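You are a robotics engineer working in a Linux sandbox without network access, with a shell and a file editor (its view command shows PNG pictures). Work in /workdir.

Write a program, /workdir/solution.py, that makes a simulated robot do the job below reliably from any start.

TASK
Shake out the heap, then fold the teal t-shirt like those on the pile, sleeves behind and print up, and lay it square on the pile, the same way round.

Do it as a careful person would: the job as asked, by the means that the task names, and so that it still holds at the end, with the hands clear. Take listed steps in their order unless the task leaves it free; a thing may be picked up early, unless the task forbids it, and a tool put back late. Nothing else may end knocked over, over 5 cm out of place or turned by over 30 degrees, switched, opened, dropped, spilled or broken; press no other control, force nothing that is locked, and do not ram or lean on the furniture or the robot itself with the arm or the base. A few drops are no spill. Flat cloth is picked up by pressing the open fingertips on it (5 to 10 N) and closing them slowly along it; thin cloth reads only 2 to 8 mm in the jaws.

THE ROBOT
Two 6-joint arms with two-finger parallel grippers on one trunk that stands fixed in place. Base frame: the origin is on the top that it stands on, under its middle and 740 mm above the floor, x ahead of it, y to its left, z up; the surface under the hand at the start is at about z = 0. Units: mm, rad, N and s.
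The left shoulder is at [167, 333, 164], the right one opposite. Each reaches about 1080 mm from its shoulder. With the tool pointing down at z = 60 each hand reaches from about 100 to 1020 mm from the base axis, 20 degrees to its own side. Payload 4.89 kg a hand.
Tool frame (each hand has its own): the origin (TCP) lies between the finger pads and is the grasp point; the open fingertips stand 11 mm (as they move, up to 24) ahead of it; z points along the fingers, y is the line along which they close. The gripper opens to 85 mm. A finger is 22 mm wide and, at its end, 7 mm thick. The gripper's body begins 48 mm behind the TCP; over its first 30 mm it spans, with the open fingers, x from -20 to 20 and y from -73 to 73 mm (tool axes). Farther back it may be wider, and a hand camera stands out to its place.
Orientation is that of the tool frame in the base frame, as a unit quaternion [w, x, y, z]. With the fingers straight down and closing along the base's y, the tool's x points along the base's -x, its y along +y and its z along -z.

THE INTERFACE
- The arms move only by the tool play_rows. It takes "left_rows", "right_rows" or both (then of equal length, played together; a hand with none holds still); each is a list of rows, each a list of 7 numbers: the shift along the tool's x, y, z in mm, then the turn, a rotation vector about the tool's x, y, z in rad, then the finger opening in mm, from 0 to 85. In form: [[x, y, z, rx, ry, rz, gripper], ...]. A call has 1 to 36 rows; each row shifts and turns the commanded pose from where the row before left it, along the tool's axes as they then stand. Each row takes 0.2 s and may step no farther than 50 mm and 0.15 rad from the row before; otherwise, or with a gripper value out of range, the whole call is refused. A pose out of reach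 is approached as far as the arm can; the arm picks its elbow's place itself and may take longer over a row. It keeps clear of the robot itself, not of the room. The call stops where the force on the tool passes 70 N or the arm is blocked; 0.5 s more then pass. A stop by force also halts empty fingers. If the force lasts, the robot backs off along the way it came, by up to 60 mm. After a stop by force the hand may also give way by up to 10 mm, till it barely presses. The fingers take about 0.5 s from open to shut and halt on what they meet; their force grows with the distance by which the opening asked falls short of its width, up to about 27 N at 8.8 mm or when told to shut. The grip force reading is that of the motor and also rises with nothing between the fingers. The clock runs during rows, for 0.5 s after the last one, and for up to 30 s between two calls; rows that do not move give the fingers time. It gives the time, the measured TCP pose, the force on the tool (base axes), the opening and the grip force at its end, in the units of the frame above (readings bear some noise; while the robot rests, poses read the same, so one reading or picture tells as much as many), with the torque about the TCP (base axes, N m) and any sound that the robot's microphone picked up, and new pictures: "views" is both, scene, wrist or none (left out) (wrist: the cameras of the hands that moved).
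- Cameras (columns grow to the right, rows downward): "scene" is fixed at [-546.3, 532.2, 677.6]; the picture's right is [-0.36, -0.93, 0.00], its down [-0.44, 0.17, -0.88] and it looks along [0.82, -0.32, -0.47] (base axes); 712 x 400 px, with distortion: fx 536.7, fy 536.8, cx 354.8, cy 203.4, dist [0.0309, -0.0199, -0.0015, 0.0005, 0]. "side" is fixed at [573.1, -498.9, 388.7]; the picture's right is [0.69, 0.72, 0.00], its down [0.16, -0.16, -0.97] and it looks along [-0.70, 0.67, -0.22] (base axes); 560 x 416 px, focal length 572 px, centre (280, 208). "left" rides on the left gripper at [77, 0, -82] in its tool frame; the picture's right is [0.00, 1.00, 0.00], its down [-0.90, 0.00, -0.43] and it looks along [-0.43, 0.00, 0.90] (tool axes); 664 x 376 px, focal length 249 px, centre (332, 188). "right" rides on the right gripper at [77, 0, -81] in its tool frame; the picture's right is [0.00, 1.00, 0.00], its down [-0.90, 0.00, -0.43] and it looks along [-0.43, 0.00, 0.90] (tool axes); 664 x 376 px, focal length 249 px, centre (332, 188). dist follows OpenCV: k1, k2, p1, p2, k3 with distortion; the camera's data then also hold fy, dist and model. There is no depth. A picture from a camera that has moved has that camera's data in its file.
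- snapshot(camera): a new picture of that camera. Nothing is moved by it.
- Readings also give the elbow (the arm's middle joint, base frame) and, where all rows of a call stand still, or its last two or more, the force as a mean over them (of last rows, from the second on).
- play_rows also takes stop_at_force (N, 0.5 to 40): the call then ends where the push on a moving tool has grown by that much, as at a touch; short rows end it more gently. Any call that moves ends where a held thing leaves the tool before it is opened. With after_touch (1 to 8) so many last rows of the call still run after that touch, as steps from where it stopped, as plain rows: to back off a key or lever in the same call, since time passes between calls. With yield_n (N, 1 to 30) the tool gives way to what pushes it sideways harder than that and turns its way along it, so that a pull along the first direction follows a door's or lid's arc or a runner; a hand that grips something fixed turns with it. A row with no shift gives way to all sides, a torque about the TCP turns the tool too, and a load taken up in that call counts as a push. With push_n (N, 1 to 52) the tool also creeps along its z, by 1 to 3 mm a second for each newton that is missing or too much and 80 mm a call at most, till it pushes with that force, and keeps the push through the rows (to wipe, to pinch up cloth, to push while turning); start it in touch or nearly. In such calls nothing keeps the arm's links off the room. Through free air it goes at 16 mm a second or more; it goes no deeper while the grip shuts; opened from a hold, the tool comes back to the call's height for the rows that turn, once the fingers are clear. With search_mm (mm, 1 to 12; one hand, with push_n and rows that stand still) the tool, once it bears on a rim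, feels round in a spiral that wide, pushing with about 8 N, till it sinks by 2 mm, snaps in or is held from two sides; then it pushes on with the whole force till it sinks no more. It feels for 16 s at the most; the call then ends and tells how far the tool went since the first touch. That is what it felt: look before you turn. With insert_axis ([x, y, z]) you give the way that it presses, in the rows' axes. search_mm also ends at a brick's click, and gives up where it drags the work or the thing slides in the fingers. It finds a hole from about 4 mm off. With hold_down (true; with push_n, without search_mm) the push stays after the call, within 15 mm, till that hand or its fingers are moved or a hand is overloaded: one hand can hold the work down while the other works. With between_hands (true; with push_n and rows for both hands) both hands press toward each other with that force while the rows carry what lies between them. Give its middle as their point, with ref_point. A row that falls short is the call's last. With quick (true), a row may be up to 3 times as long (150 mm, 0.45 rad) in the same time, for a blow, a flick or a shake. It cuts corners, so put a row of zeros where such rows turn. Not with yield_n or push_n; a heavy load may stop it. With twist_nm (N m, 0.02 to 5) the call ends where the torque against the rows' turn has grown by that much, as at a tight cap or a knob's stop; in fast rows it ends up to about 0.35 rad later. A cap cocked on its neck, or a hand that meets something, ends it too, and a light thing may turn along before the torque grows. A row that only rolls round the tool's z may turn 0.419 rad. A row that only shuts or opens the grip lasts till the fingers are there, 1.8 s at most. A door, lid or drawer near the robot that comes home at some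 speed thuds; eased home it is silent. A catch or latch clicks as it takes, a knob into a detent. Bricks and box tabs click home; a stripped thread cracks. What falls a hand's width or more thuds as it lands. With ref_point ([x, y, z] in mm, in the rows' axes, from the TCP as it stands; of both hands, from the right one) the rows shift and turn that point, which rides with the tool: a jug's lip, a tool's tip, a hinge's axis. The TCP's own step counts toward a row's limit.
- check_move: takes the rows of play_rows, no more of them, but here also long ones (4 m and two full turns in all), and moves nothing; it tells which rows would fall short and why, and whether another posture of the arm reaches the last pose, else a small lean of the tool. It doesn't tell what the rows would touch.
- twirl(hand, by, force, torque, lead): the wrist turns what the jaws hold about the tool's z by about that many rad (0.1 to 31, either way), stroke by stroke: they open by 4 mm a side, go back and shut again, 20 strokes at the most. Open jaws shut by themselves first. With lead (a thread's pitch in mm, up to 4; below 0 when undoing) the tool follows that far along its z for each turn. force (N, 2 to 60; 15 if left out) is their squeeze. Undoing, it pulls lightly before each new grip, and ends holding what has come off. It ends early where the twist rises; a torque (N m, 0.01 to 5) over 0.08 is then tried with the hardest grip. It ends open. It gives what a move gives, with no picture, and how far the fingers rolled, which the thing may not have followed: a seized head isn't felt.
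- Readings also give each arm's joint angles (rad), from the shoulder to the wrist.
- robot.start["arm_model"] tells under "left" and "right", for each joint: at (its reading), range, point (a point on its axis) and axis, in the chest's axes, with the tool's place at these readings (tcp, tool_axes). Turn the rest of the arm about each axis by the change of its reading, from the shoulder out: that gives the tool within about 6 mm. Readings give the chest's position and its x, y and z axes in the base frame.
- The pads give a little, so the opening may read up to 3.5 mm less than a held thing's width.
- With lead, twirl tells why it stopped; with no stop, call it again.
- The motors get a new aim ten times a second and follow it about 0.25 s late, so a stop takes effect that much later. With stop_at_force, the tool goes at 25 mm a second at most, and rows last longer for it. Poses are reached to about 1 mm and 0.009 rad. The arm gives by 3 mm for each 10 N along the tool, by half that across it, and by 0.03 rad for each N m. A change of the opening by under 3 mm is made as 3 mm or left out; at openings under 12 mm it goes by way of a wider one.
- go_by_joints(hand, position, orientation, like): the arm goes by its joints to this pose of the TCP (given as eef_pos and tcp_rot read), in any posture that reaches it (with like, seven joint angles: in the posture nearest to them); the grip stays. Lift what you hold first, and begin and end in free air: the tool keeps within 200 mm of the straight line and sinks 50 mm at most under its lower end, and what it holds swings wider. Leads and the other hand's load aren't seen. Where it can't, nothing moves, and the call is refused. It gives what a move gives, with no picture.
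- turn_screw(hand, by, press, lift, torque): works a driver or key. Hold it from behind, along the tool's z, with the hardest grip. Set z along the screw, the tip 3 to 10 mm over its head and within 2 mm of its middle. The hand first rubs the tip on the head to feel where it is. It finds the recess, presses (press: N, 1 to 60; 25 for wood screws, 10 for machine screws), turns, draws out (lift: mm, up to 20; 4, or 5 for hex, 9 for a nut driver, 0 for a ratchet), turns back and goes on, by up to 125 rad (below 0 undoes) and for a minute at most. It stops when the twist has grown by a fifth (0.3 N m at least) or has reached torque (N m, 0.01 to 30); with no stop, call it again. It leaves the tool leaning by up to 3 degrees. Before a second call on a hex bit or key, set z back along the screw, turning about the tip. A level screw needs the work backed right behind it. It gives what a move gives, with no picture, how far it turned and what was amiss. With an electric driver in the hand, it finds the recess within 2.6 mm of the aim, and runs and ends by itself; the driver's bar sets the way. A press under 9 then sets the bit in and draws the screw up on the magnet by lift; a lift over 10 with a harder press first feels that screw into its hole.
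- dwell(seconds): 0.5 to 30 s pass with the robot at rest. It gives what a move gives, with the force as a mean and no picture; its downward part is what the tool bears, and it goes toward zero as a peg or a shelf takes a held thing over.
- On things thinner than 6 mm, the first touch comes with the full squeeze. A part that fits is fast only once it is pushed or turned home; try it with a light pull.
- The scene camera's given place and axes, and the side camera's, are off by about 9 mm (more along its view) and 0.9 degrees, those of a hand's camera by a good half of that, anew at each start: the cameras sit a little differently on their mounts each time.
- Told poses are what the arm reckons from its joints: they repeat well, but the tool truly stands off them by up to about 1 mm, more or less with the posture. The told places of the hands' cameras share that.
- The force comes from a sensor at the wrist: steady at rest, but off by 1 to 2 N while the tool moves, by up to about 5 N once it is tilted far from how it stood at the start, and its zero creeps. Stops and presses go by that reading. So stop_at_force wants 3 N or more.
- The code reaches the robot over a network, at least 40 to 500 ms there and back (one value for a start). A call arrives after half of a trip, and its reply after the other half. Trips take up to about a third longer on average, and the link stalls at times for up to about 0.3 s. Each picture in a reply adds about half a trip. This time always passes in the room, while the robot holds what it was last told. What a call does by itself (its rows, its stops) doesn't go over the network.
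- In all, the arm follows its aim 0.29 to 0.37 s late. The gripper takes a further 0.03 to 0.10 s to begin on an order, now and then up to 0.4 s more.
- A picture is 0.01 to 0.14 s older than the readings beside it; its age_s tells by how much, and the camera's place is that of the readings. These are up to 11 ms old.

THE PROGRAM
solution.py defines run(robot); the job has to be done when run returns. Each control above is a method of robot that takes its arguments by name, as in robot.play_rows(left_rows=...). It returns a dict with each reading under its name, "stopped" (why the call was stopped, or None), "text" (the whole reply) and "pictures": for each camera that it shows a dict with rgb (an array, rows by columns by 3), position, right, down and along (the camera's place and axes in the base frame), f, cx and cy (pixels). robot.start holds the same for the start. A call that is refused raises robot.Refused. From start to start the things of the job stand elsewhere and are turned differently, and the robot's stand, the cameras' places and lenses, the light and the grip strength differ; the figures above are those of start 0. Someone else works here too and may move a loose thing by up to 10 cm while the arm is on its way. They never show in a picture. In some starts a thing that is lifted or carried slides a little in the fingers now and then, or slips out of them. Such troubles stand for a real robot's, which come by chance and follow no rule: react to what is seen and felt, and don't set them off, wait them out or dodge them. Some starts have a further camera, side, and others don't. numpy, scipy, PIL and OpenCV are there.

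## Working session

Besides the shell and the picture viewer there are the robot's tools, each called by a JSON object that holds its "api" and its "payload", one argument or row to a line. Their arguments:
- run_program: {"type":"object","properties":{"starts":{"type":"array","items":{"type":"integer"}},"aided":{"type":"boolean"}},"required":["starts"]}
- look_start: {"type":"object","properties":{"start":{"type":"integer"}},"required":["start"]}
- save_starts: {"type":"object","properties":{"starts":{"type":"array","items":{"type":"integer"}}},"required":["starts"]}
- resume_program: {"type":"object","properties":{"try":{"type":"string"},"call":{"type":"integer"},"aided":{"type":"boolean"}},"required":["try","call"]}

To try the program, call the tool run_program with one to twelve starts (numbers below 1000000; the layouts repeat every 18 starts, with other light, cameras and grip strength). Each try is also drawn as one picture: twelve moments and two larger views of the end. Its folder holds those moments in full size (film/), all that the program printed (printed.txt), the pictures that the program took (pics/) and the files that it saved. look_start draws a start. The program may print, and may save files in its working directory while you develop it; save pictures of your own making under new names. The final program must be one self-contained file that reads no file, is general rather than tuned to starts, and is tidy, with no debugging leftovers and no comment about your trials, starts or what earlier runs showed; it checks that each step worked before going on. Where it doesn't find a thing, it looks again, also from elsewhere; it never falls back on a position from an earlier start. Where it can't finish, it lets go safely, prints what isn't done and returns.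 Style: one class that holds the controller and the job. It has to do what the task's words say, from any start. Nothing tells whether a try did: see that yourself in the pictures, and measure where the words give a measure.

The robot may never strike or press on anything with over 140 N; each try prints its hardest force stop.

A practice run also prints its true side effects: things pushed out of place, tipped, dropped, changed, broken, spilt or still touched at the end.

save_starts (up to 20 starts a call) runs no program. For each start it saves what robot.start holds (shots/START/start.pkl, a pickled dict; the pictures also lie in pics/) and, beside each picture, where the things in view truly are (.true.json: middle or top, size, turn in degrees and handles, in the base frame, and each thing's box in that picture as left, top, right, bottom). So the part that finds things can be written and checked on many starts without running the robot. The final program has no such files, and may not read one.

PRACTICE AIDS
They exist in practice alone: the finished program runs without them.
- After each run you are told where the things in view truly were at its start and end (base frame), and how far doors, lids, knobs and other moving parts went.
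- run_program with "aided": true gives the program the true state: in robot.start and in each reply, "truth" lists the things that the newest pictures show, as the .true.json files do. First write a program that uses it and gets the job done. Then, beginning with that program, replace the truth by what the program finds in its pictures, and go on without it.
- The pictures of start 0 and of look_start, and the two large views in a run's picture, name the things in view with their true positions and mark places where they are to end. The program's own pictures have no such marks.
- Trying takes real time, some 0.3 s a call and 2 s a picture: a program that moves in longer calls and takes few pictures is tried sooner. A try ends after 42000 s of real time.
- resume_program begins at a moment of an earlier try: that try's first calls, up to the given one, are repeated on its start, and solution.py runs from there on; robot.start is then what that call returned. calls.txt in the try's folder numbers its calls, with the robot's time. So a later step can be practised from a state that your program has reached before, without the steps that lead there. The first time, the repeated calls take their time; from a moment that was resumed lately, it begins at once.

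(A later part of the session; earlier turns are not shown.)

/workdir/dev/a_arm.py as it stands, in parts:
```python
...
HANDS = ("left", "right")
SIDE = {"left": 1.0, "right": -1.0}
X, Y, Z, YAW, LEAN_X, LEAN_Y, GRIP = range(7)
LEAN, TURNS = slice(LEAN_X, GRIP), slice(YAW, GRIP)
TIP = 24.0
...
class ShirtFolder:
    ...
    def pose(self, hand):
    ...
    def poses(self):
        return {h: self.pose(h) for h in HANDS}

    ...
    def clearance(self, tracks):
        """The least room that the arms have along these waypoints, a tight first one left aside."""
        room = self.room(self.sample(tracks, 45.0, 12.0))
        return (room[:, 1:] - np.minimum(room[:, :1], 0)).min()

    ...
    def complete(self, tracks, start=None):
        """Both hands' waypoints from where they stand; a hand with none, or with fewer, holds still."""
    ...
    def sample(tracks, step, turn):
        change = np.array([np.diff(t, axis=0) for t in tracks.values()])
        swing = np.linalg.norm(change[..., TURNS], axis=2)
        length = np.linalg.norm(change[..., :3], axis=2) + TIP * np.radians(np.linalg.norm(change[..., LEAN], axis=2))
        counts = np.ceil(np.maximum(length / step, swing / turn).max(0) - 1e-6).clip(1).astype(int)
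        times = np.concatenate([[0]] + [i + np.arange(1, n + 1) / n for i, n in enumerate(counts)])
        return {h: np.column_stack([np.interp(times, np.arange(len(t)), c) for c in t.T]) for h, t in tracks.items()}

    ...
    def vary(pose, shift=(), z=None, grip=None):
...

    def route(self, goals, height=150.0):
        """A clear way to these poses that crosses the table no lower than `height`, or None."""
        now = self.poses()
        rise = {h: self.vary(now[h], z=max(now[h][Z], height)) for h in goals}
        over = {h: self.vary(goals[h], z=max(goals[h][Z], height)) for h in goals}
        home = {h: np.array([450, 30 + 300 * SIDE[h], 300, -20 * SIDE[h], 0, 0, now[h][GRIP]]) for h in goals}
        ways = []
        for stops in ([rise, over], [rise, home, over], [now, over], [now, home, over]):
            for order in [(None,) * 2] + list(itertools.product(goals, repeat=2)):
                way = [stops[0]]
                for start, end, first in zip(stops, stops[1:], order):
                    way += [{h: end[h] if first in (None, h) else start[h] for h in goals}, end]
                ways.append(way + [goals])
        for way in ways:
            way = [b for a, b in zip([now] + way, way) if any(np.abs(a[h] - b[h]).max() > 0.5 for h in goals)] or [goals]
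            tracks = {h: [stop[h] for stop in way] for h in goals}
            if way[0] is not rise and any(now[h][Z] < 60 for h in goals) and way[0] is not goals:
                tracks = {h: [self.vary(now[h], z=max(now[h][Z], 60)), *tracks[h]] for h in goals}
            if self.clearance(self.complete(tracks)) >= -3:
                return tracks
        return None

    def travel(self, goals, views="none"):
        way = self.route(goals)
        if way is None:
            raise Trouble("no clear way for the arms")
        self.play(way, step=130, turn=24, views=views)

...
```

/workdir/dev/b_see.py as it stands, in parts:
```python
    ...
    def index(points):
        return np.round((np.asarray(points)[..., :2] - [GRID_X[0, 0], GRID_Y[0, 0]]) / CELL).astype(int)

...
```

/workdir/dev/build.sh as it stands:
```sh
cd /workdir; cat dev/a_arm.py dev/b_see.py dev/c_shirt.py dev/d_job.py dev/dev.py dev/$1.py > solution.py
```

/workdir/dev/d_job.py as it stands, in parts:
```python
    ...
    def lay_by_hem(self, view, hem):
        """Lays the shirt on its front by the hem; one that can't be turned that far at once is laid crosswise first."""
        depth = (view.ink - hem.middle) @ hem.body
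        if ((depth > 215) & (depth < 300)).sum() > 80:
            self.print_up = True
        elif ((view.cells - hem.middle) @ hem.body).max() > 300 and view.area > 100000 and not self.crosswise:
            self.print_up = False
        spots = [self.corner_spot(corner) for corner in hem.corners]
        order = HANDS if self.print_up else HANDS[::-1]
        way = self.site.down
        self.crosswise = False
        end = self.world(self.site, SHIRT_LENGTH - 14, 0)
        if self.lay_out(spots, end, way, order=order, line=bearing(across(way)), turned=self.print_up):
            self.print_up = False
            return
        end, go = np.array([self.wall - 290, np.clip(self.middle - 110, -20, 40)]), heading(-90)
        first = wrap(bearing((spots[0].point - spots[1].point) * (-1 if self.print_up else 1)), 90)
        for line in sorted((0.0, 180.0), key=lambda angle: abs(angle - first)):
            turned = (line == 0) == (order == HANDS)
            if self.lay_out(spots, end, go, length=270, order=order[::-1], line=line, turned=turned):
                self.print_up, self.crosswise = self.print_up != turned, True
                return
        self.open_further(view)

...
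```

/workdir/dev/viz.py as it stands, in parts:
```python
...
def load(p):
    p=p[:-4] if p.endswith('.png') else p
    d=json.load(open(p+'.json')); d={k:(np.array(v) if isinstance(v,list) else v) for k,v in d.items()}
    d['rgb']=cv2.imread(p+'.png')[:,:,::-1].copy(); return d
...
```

```bash
cd /workdir; python3 - <<'EOF'
p='dev/a_arm.py'; s=open(p).read()
s=s.replace("""        swing = np.linalg.norm(change[..., TURNS], axis=2)
        length = np.linalg.norm(change[..., :3], axis=2) + TIP * np.radians(np.linalg.norm(change[..., LEAN], axis=2))
""","""        spin, tilt = np.abs(change[..., YAW]), np.linalg.norm(change[..., LEAN], axis=2)
        swing = np.sqrt(spin ** 2 + tilt ** 2 + 0.8 * spin * tilt)
        length = np.linalg.norm(change[..., :3], axis=2) + TIP * np.radians(tilt + 0.6 * spin)
""")
old=s[s.index("    def route(self"):s.index("    def travel(self")]
new='''    def route(self, goals, height=150.0, patience=0):
        """A clear way to these poses that crosses the table no lower than `height`, or None."""
        now = self.poses()
        lift = {h: self.vary(now[h], z=max(now[h][Z], 60)) for h in goals}
        rise = {h: self.vary(now[h], z=max(now[h][Z], height)) for h in goals}
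        over = {h: self.vary(goals[h], z=max(goals[h][Z], height)) for h in goals}
        home = {h: np.array([450, 30 + 300 * SIDE[h], 300, -20 * SIDE[h], 0, 0, now[h][GRIP]]) for h in goals}

        def detour(start):
            noise = [60, 60, 60, 25, 12, 12, 0] * self.random.normal(size=(len(goals), 7))
            via = {h: start[h] + (home[h] - start[h]) * self.random.random() + n for h, n in zip(goals, noise)}
            return {h: self.vary(pose, z=max(pose[Z], height)) for h, pose in via.items()}

        def ways():
            for stops in ([rise, over], [rise, home, over], [lift, over], [lift, home, over]):
                for order in [(None,) * 2] + list(itertools.product(goals, repeat=2)):
                    way = [stops[0]]
                    for start, end, first in zip(stops, stops[1:], order):
                        way += [{h: end[h] if first in (None, h) else start[h] for h in goals}, end]
                    yield way + [goals]
            for _ in range(patience):
                yield [lift, detour(rise), detour(over), over, goals]

        for way in ways():
            way = [b for a, b in zip([now] + way, way) if any(np.abs(a[h] - b[h]).max() > 0.5 for h in goals)] or [goals]
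            tracks = {h: [stop[h] for stop in way] for h in goals}
            if self.clearance(self.complete(tracks)) >= -3:
                return tracks
        return None

'''
s=s.replace(old,new).replace("way = self.route(goals)\n","way = self.route(goals, patience=600)\n")
open(p,'w').write(s)
EOF
sh dev/build.sh x1; timeout 570 python3 tmp/dry2.py hsfbp 3,10,8,9,14,15,17,4 2>&1 | sed -E 's/ [a-zA-Z0-9+-]+:ok\([0-9.]+s,[0-9]+\)x?//g' | cut -c1-400| head -30
```

```text
s 3 site [170. 220.] -20 mid 193.0
s 10 site [220. 120.] -25 mid 54.0
s 8 site [220.  30.] 0 mid 69.0
s 9 site [220.  70.] -10 mid 84.0 side1+1:FAIL the fold is out of reach(0.9s,3)
s 14 site [220. 270.] -30 mid 202.0
s 15 site [220.  20.] 0 mid 56.0
s 17 site [210. 170.] -20 mid 155.0
s 4 site [220.  90.] -10 mid 76.0
```

```bash
cd /workdir; python3 - <<'EOF'
p='dev/d_job.py'; s=open(p).read()
s=s.replace("order = HANDS if self.print_up else HANDS[::-1]","order = HANDS[::-1] if self.print_up else HANDS")
s=s.replace("* (-1 if self.print_up else 1)), 90)","* (1 if self.print_up else -1)), 90)")
open(p,'w').write(s)
EOF
sh dev/build.sh x1; timeout 570 python3 tmp/dry2.py h 0,3,10,8,14,15 2>&1 | cut -c1-400| head -30; python3 - <<'EOF'
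# replay survey+first look on recorded pictures of run 010 for crash test
import pickle
d=pickle.load(open('/workdir/runs/010_start0/look01.pkl','rb')); print(type(d), d.keys() if hasattr(d,'keys') else len(d))
EOF
```

```text
s 0 site [180. 160.] -10 mid 168.0 hemfar0:ok(0.2s,23) hemnear0:ok(1.0s,20)x hemfar1:ok(0.3s,20)x hemnear1:ok(0.2s,23)
s 3 site [170. 220.] -20 mid 193.0 hemfar0:ok(0.1s,23) hemnear0:ok(0.6s,19)x hemfar1:ok(0.2s,20)x hemnear1:ok(0.2s,23)
s 10 site [220. 120.] -25 mid 54.0 hemfar0:ok(0.2s,23) hemnear0:ok(0.7s,20)x hemfar1:ok(0.7s,20)x hemnear1:ok(0.3s,24)
s 8 site [220.  30.] 0 mid 69.0 hemfar0:ok(0.2s,22) hemnear0:ok(0.7s,20)x hemfar1:ok(0.7s,20)x hemnear1:ok(0.1s,23)
s 14 site [220. 270.] -30 mid 202.0 hemfar0:ok(0.2s,23) hemnear0:ok(0.9s,20)x hemfar1:ok(0.8s,20)x hemnear1:ok(0.3s,23)
s 15 site [220.  20.] 0 mid 56.0 hemfar0:ok(0.1s,22) hemnear0:ok(0.7s,20)x hemfar1:ok(0.7s,20)x hemnear1:ok(0.1s,23)
<class 'dict'> dict_keys(['pics', 'views', 'truth', 'call'])
```

{"api": "run_program", "payload": {
  "starts": [0,1,2,3,4,5,6,7,8,9,10,11],
  "aided": true
}}

```text
start 0: the program ran to its end; ended at 126 s after 53 calls; force stops 0; side effects: none; picture: runs/011_start0/film.png
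truly, at the start (base frame, mm): teal t-shirt middle [126.0, 90.0, 35.0], its own corners (two of the hem, then the upper outer ends) [[207.0, 85.0, 2.0], [131.0, 67.0, 1.0], [109.0, 188.0, 1.0], [187.0, 17.0, 3.0]], the middle of its top edge [35.0, 143.0, 2.0], 17% lying open; boxed spool middle [440.0, 900.0, 315.0], turned 0.0 degrees; boxed spool middle [355.0, 907.0, 315.0], turned 0.0 degrees; boxed spool middle [270.0, 904.0, 315.0], turned 0.0 degrees; boxed spool middle [610.0, 903.0, 315.0], turned 0.0 degrees; washing tub middle [311.0, 527.0, 30.0], turned 12.0 degrees; boxed spool middle [100.0, 896.0, 315.0], turned 0.0 degrees; folded teal t-shirt middle [381.0, -218.0, 52.0], turned -70.0 degrees; folded teal t-shirt middle [392.0, -216.0, 31.0], turned -69.0 degrees
truly, at the end (base frame, mm): teal t-shirt middle [437.0, -70.0, 53.0], its own corners (two of the hem, then the upper outer ends) [[426.0, -110.0, 98.0], [377.0, -107.0, 111.0], [508.0, 5.0, 1.0], [446.0, -65.0, 20.0]], the middle of its top edge [495.0, -61.0, 4.0], 17% lying open; folded teal t-shirt middle [382.0, -219.0, 52.0], turned -71.0 degrees; folded teal t-shirt middle [392.0, -216.0, 31.0], turned -69.0 degrees
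T: the fingers hold no cloth | TROUBLE the pile can't be made out

start 1: the program ran to its end; ended at 222 s after 94 calls; force stops 0; side effects: none; picture: runs/011_start1/film.png
truly, at the start (base frame, mm): teal t-shirt middle [194.0, 160.0, 35.0], its own corners (two of the hem, then the upper outer ends) [[113.0, 165.0, 2.0], [189.0, 183.0, 1.0], [211.0, 62.0, 1.0], [133.0, 233.0, 3.0]], the middle of its top edge [285.0, 107.0, 2.0], 17% lying open; washing tub middle [329.0, 591.0, 30.0], turned -1.0 degrees; folded teal t-shirt middle [270.0, -270.0, 52.0], turned -92.0 degrees; folded teal t-shirt middle [279.0, -273.0, 31.0], turned -91.0 degrees
truly, at the end (base frame, mm): teal t-shirt middle [450.0, 61.0, 6.0], its own corners (two of the hem, then the upper outer ends) [[718.0, 147.0, 9.0], [613.0, -155.0, 23.0], [304.0, -51.0, 1.0], [405.0, 245.0, 8.0]], the middle of its top edge [246.0, 135.0, 2.0], 86% lying open; folded teal t-shirt middle [270.0, -270.0, 52.0], turned -92.0 degrees; folded teal t-shirt middle [279.0, -273.0, 31.0], turned -91.0 degrees; folded teal t-shirt middle [273.0, -269.0, 10.0], turned -94.0 degrees
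TROUBLE the fold is out of reach

start 2: the program ran to its end; ended at 207 s after 85 calls; force stops 0; side effects: club tee is still touched; picture: runs/011_start2/film.png
truly, at the start (base frame, mm): teal t-shirt middle [194.0, 60.0, 35.0], its own corners (two of the hem, then the upper outer ends) [[113.0, 65.0, 2.0], [189.0, 83.0, 1.0], [211.0, -38.0, 1.0], [133.0, 133.0, 3.0]], the middle of its top edge [285.0, 7.0, 2.0], 17% lying open; boxed spool middle [660.0, 852.0, 315.0], turned 0.0 degrees; boxed spool middle [490.0, 850.0, 315.0], turned 0.0 degrees; boxed spool middle [405.0, 857.0, 315.0], turned 0.0 degrees; folded teal t-shirt middle [429.0, -318.0, 52.0], turned -101.0 degrees; folded teal t-shirt middle [438.0, -329.0, 31.0], turned -99.0 degrees; washing tub middle [394.0, 498.0, 30.0], turned -7.0 degrees; boxed spool middle [320.0, 853.0, 315.0], turned 0.0 degrees; folded teal t-shirt middle [433.0, -323.0, 10.0], turned -102.0 degrees
truly, at the end (base frame, mm): teal t-shirt middle [420.0, 45.0, 18.0], its own corners (two of the hem, then the upper outer ends) [[680.0, 80.0, 22.0], [661.0, -71.0, 47.0], [296.0, -22.0, 129.0], [279.0, 100.0, 5.0]], the middle of its top edge [204.0, 77.0, 2.0], 50% lying open; folded teal t-shirt middle [438.0, -329.0, 31.0], turned -99.0 degrees; folded teal t-shirt middle [433.0, -323.0, 10.0], turned -102.0 degrees; folded teal t-shirt middle [429.0, -318.0, 52.0], turned -101.0 degrees
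TROUBLE a hand fell short

start 3: the program ran to its end; ended at 378 s after 159 calls; force stops 0; side effects: none; picture: runs/011_start3/film.png
truly, at the start (base frame, mm): teal t-shirt middle [144.0, 160.0, 35.0], its own corners (two of the hem, then the upper outer ends) [[63.0, 165.0, 2.0], [139.0, 183.0, 1.0], [161.0, 62.0, 1.0], [83.0, 233.0, 3.0]], the middle of its top edge [235.0, 107.0, 2.0], 17% lying open; washing tub middle [334.0, 581.0, 30.0], turned 0.0 degrees; boxed spool middle [440.0, 950.0, 315.0], turned 0.0 degrees; boxed spool middle [610.0, 953.0, 315.0], turned 0.0 degrees; folded teal t-shirt middle [323.0, -231.0, 52.0], turned -117.0 degrees
truly, at the end (base frame, mm): teal t-shirt middle [384.0, 137.0, 6.0], its own corners (two of the hem, then the upper outer ends) [[664.0, 165.0, 6.0], [532.0, -100.0, 2.0], [249.0, 48.0, 1.0], [317.0, 351.0, 13.0]], the middle of its top edge [189.0, 218.0, 2.0], 83% lying open; folded teal t-shirt middle [323.0, -231.0, 52.0], turned -117.0 degrees; folded teal t-shirt middle [330.0, -234.0, 31.0], turned -116.0 degrees; folded teal t-shirt middle [327.0, -226.0, 10.0], turned -119.0 degrees
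TROUBLE the shirt could not be spread out

start 4: the program ran to its end; ended at 150 s after 64 calls; force stops 0; side effects: none; picture: runs/011_start4/film.png
truly, at the start (base frame, mm): teal t-shirt middle [176.0, 40.0, 35.0], its own corners (two of the hem, then the upper outer ends) [[257.0, 35.0, 2.0], [181.0, 17.0, 1.0], [159.0, 138.0, 1.0], [237.0, -33.0, 3.0]], the middle of its top edge [85.0, 93.0, 2.0], 17% lying open; folded teal t-shirt middle [344.0, -334.0, 52.0], turned -94.0 degrees; washing tub middle [364.0, 486.0, 30.0], turned -1.0 degrees; folded teal t-shirt middle [353.0, -339.0, 31.0], turned -93.0 degrees; folded teal t-shirt middle [347.0, -335.0, 10.0], turned -96.0 degrees
truly, at the end (base frame, mm): teal t-shirt middle [447.0, 39.0, 10.0], its own corners (two of the hem, then the upper outer ends) [[713.0, 60.0, 24.0], [681.0, -53.0, 25.0], [350.0, -38.0, 5.0], [390.0, 137.0, 1.0]], the middle of its top edge [230.0, 68.0, 19.0], 51% lying open; folded teal t-shirt middle [344.0, -334.0, 52.0], turned -94.0 degrees; folded teal t-shirt middle [353.0, -339.0, 31.0], turned -93.0 degrees; folded teal t-shirt middle [347.0, -335.0, 10.0], turned -96.0 degrees
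TROUBLE a hand fell short

start 5: the program ran to its end; ended at 219 s after 91 calls; force stops 0; side effects: none; picture: runs/011_start5/film.png
truly, at the start (base frame, mm): teal t-shirt middle [176.0, 40.0, 35.0], its own corners (two of the hem, then the upper outer ends) [[257.0, 35.0, 2.0], [181.0, 17.0, 1.0], [159.0, 138.0, 1.0], [237.0, -33.0, 3.0]], the middle of its top edge [85.0, 93.0, 2.0], 17% lying open; washing tub middle [337.0, 472.0, 30.0], turned 9.0 degrees; folded teal t-shirt middle [372.0, -346.0, 52.0], turned -90.0 degrees; folded teal t-shirt middle [384.0, -346.0, 31.0], turned -89.0 degrees; folded teal t-shirt middle [375.0, -343.0, 10.0], turned -91.0 degrees
truly, at the end (base frame, mm): teal t-shirt middle [340.0, -323.0, 71.0], its own corners (two of the hem, then the upper outer ends) [[397.0, -249.0, 113.0], [359.0, -451.0, 74.0], [196.0, -343.0, 10.0], [408.0, -289.0, 72.0]], the middle of its top edge [353.0, -238.0, 49.0], 30% lying open; folded teal t-shirt middle [372.0, -346.0, 52.0], turned -90.0 degrees; folded teal t-shirt middle [384.0, -346.0, 31.0], turned -89.0 degrees; folded teal t-shirt middle [375.0, -343.0, 10.0], turned -91.0 degrees
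done 11

start 6: the program ran to its end; ended at 165 s after 65 calls; force stops 0; side effects: none; picture: runs/011_start6/film.png
truly, at the start (base frame, mm): teal t-shirt middle [176.0, 40.0, 35.0], its own corners (two of the hem, then the upper outer ends) [[257.0, 35.0, 2.0], [181.0, 17.0, 1.0], [159.0, 138.0, 1.0], [237.0, -33.0, 3.0]], the middle of its top edge [85.0, 93.0, 2.0], 17% lying open; washing tub middle [416.0, 493.0, 30.0], turned 9.0 degrees; boxed spool middle [490.0, 850.0, 315.0], turned 0.0 degrees; boxed spool middle [660.0, 852.0, 315.0], turned 0.0 degrees; folded teal t-shirt middle [315.0, -322.0, 52.0], turned -94.0 degrees
truly, at the end (base frame, mm): teal t-shirt middle [455.0, 33.0, 9.0], its own corners (two of the hem, then the upper outer ends) [[708.0, 58.0, 11.0], [691.0, -46.0, 27.0], [342.0, -57.0, 1.0], [347.0, 46.0, 38.0]], the middle of its top edge [248.0, 92.0, 2.0], 47% lying open; folded teal t-shirt middle [315.0, -322.0, 52.0], turned -94.0 degrees; folded teal t-shirt middle [324.0, -327.0, 31.0], turned -93.0 degrees; folded teal t-shirt middle [318.0, -323.0, 10.0], turned -96.0 degrees
TROUBLE a hand fell short

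start 7: the program ran to its end; ended at 106 s after 41 calls; force stops 0; side effects: none; picture: runs/011_start7/film.png
truly, at the start (base frame, mm): teal t-shirt middle [176.0, 140.0, 35.0], its own corners (two of the hem, then the upper outer ends) [[257.0, 135.0, 2.0], [181.0, 117.0, 1.0], [160.0, 238.0, 1.0], [237.0, 67.0, 3.0]], the middle of its top edge [85.0, 193.0, 2.0], 17% lying open; washing tub middle [411.0, 600.0, 30.0], turned -5.0 degrees; boxed spool middle [490.0, 950.0, 315.0], turned 0.0 degrees; boxed spool middle [405.0, 957.0, 315.0], turned 0.0 degrees; boxed spool middle [320.0, 953.0, 315.0], turned 0.0 degrees
truly, at the end (base frame, mm): teal t-shirt middle [458.0, 84.0, 5.0], its own corners (two of the hem, then the upper outer ends) [[706.0, 160.0, 17.0], [561.0, -152.0, 18.0], [301.0, -77.0, 4.0], [458.0, 287.0, 1.0]], the middle of its top edge [251.0, 169.0, 2.0], 83% lying open; folded teal t-shirt middle [259.0, -248.0, 52.0], turned -73.0 degrees; folded teal t-shirt middle [271.0, -243.0, 31.0], turned -72.0 degrees
TROUBLE the fold is out of reach

start 8: the program ran to its end; ended at 450 s after 157 calls; force stops 0; side effects: none; picture: runs/011_start8/film.png
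truly, at the start (base frame, mm): teal t-shirt middle [194.0, 60.0, 35.0], its own corners (two of the hem, then the upper outer ends) [[113.0, 65.0, 2.0], [189.0, 83.0, 1.0], [211.0, -38.0, 1.0], [133.0, 133.0, 3.0]], the middle of its top edge [285.0, 7.0, 2.0], 17% lying open; washing tub middle [391.0, 487.0, 30.0], turned 1.0 degrees; boxed spool middle [490.0, 850.0, 315.0], turned 0.0 degrees; boxed spool middle [405.0, 857.0, 315.0], turned 0.0 degrees; boxed spool middle [320.0, 853.0, 315.0], turned 0.0 degrees; boxed spool middle [660.0, 852.0, 315.0], turned 0.0 degrees
truly, at the end (base frame, mm): teal t-shirt middle [488.0, 26.0, 10.0], its own corners (two of the hem, then the upper outer ends) [[685.0, 77.0, 2.0], [687.0, -31.0, 2.0], [329.0, -12.0, 19.0], [449.0, 104.0, 1.0]], the middle of its top edge [282.0, 75.0, 10.0], 64% lying open; washing tub middle [391.0, 487.0, 30.0], turned 1.0 degrees; folded teal t-shirt middle [344.0, -367.0, 31.0], turned -81.0 degrees; folded teal t-shirt middle [331.0, -372.0, 52.0], turned -82.0 degrees; folded teal t-shirt middle [337.0, -363.0, 10.0], turned -84.0 degrees
TROUBLE the shirt could not be spread out

start 9: the program ran to its end; ended at 274 s after 113 calls; force stops 0; side effects: none; picture: runs/011_start9/film.png
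truly, at the start (base frame, mm): teal t-shirt middle [176.0, 40.0, 35.0], its own corners (two of the hem, then the upper outer ends) [[257.0, 35.0, 2.0], [181.0, 17.0, 1.0], [159.0, 138.0, 1.0], [237.0, -33.0, 3.0]], the middle of its top edge [85.0, 93.0, 2.0], 17% lying open; washing tub middle [397.0, 485.0, 30.0], turned -2.0 degrees; boxed spool middle [490.0, 850.0, 315.0], turned 0.0 degrees
truly, at the end (base frame, mm): teal t-shirt middle [284.0, -310.0, 72.0], its own corners (two of the hem, then the upper outer ends) [[357.0, -272.0, 72.0], [252.0, -255.0, 42.0], [342.0, -481.0, 2.0], [280.0, -240.0, 72.0]], the middle of its top edge [407.0, -280.0, 66.0], 33% lying open; folded teal t-shirt middle [307.0, -354.0, 52.0], turned -78.0 degrees; folded teal t-shirt middle [319.0, -348.0, 31.0], turned -77.0 degrees; folded teal t-shirt middle [312.0, -344.0, 10.0], turned -80.0 degrees
done 13

start 10: the program ran to its end; ended at 284 s after 109 calls; force stops 0; side effects: club tee is still touched; picture: runs/011_start10/film.png
truly, at the start (base frame, mm): teal t-shirt middle [176.0, -10.0, 35.0], its own corners (two of the hem, then the upper outer ends) [[257.0, -15.0, 2.0], [181.0, -33.0, 1.0], [159.0, 88.0, 1.0], [237.0, -83.0, 3.0]], the middle of its top edge [85.0, 43.0, 2.0], 17% lying open; washing tub middle [417.0, 449.0, 30.0], turned 10.0 degrees; folded teal t-shirt middle [298.0, -344.0, 52.0], turned -114.0 degrees; folded teal t-shirt middle [305.0, -349.0, 31.0], turned -113.0 degrees; folded teal t-shirt middle [302.0, -339.0, 10.0], turned -115.0 degrees
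truly, at the end (base frame, mm): teal t-shirt middle [320.0, 83.0, 14.0], its own corners (two of the hem, then the upper outer ends) [[208.0, 194.0, 3.0], [172.0, 51.0, 19.0], [268.0, -54.0, 13.0], [366.0, 168.0, 1.0]], the middle of its top edge [214.0, 108.0, 3.0], 28% lying open; washing tub middle [417.0, 449.0, 30.0], turned 10.0 degrees; folded teal t-shirt middle [302.0, -339.0, 10.0], turned -115.0 degrees; folded teal t-shirt middle [298.0, -344.0, 52.0], turned -114.0 degrees; folded teal t-shirt middle [305.0, -349.0, 31.0], turned -113.0 degrees
TROUBLE the fingers hold no cloth

start 11: the program ran to its end; ended at 207 s after 84 calls; force stops 0; side effects: none; picture: runs/011_start11/film.png
truly, at the start (base frame, mm): teal t-shirt middle [176.0, 140.0, 35.0], its own corners (two of the hem, then the upper outer ends) [[257.0, 135.0, 2.0], [181.0, 117.0, 1.0], [159.0, 238.0, 1.0], [237.0, 67.0, 3.0]], the middle of its top edge [85.0, 193.0, 2.0], 17% lying open; washing tub middle [409.0, 612.0, 30.0], turned 0.0 degrees; folded teal t-shirt middle [290.0, -273.0, 52.0], turned -90.0 degrees; folded teal t-shirt middle [302.0, -273.0, 31.0], turned -89.0 degrees
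truly, at the end (base frame, mm): teal t-shirt middle [276.0, -233.0, 78.0], its own corners (two of the hem, then the upper outer ends) [[373.0, -232.0, 87.0], [350.0, -308.0, 78.0], [304.0, -205.0, 101.0], [210.0, -212.0, 91.0]], the middle of its top edge [264.0, -140.0, 10.0], 24% lying open; folded teal t-shirt middle [290.0, -273.0, 52.0], turned -90.0 degrees; folded teal t-shirt middle [302.0, -273.0, 31.0], turned -89.0 degrees; folded teal t-shirt middle [293.0, -270.0, 10.0], turned -91.0 degrees
done 10
```

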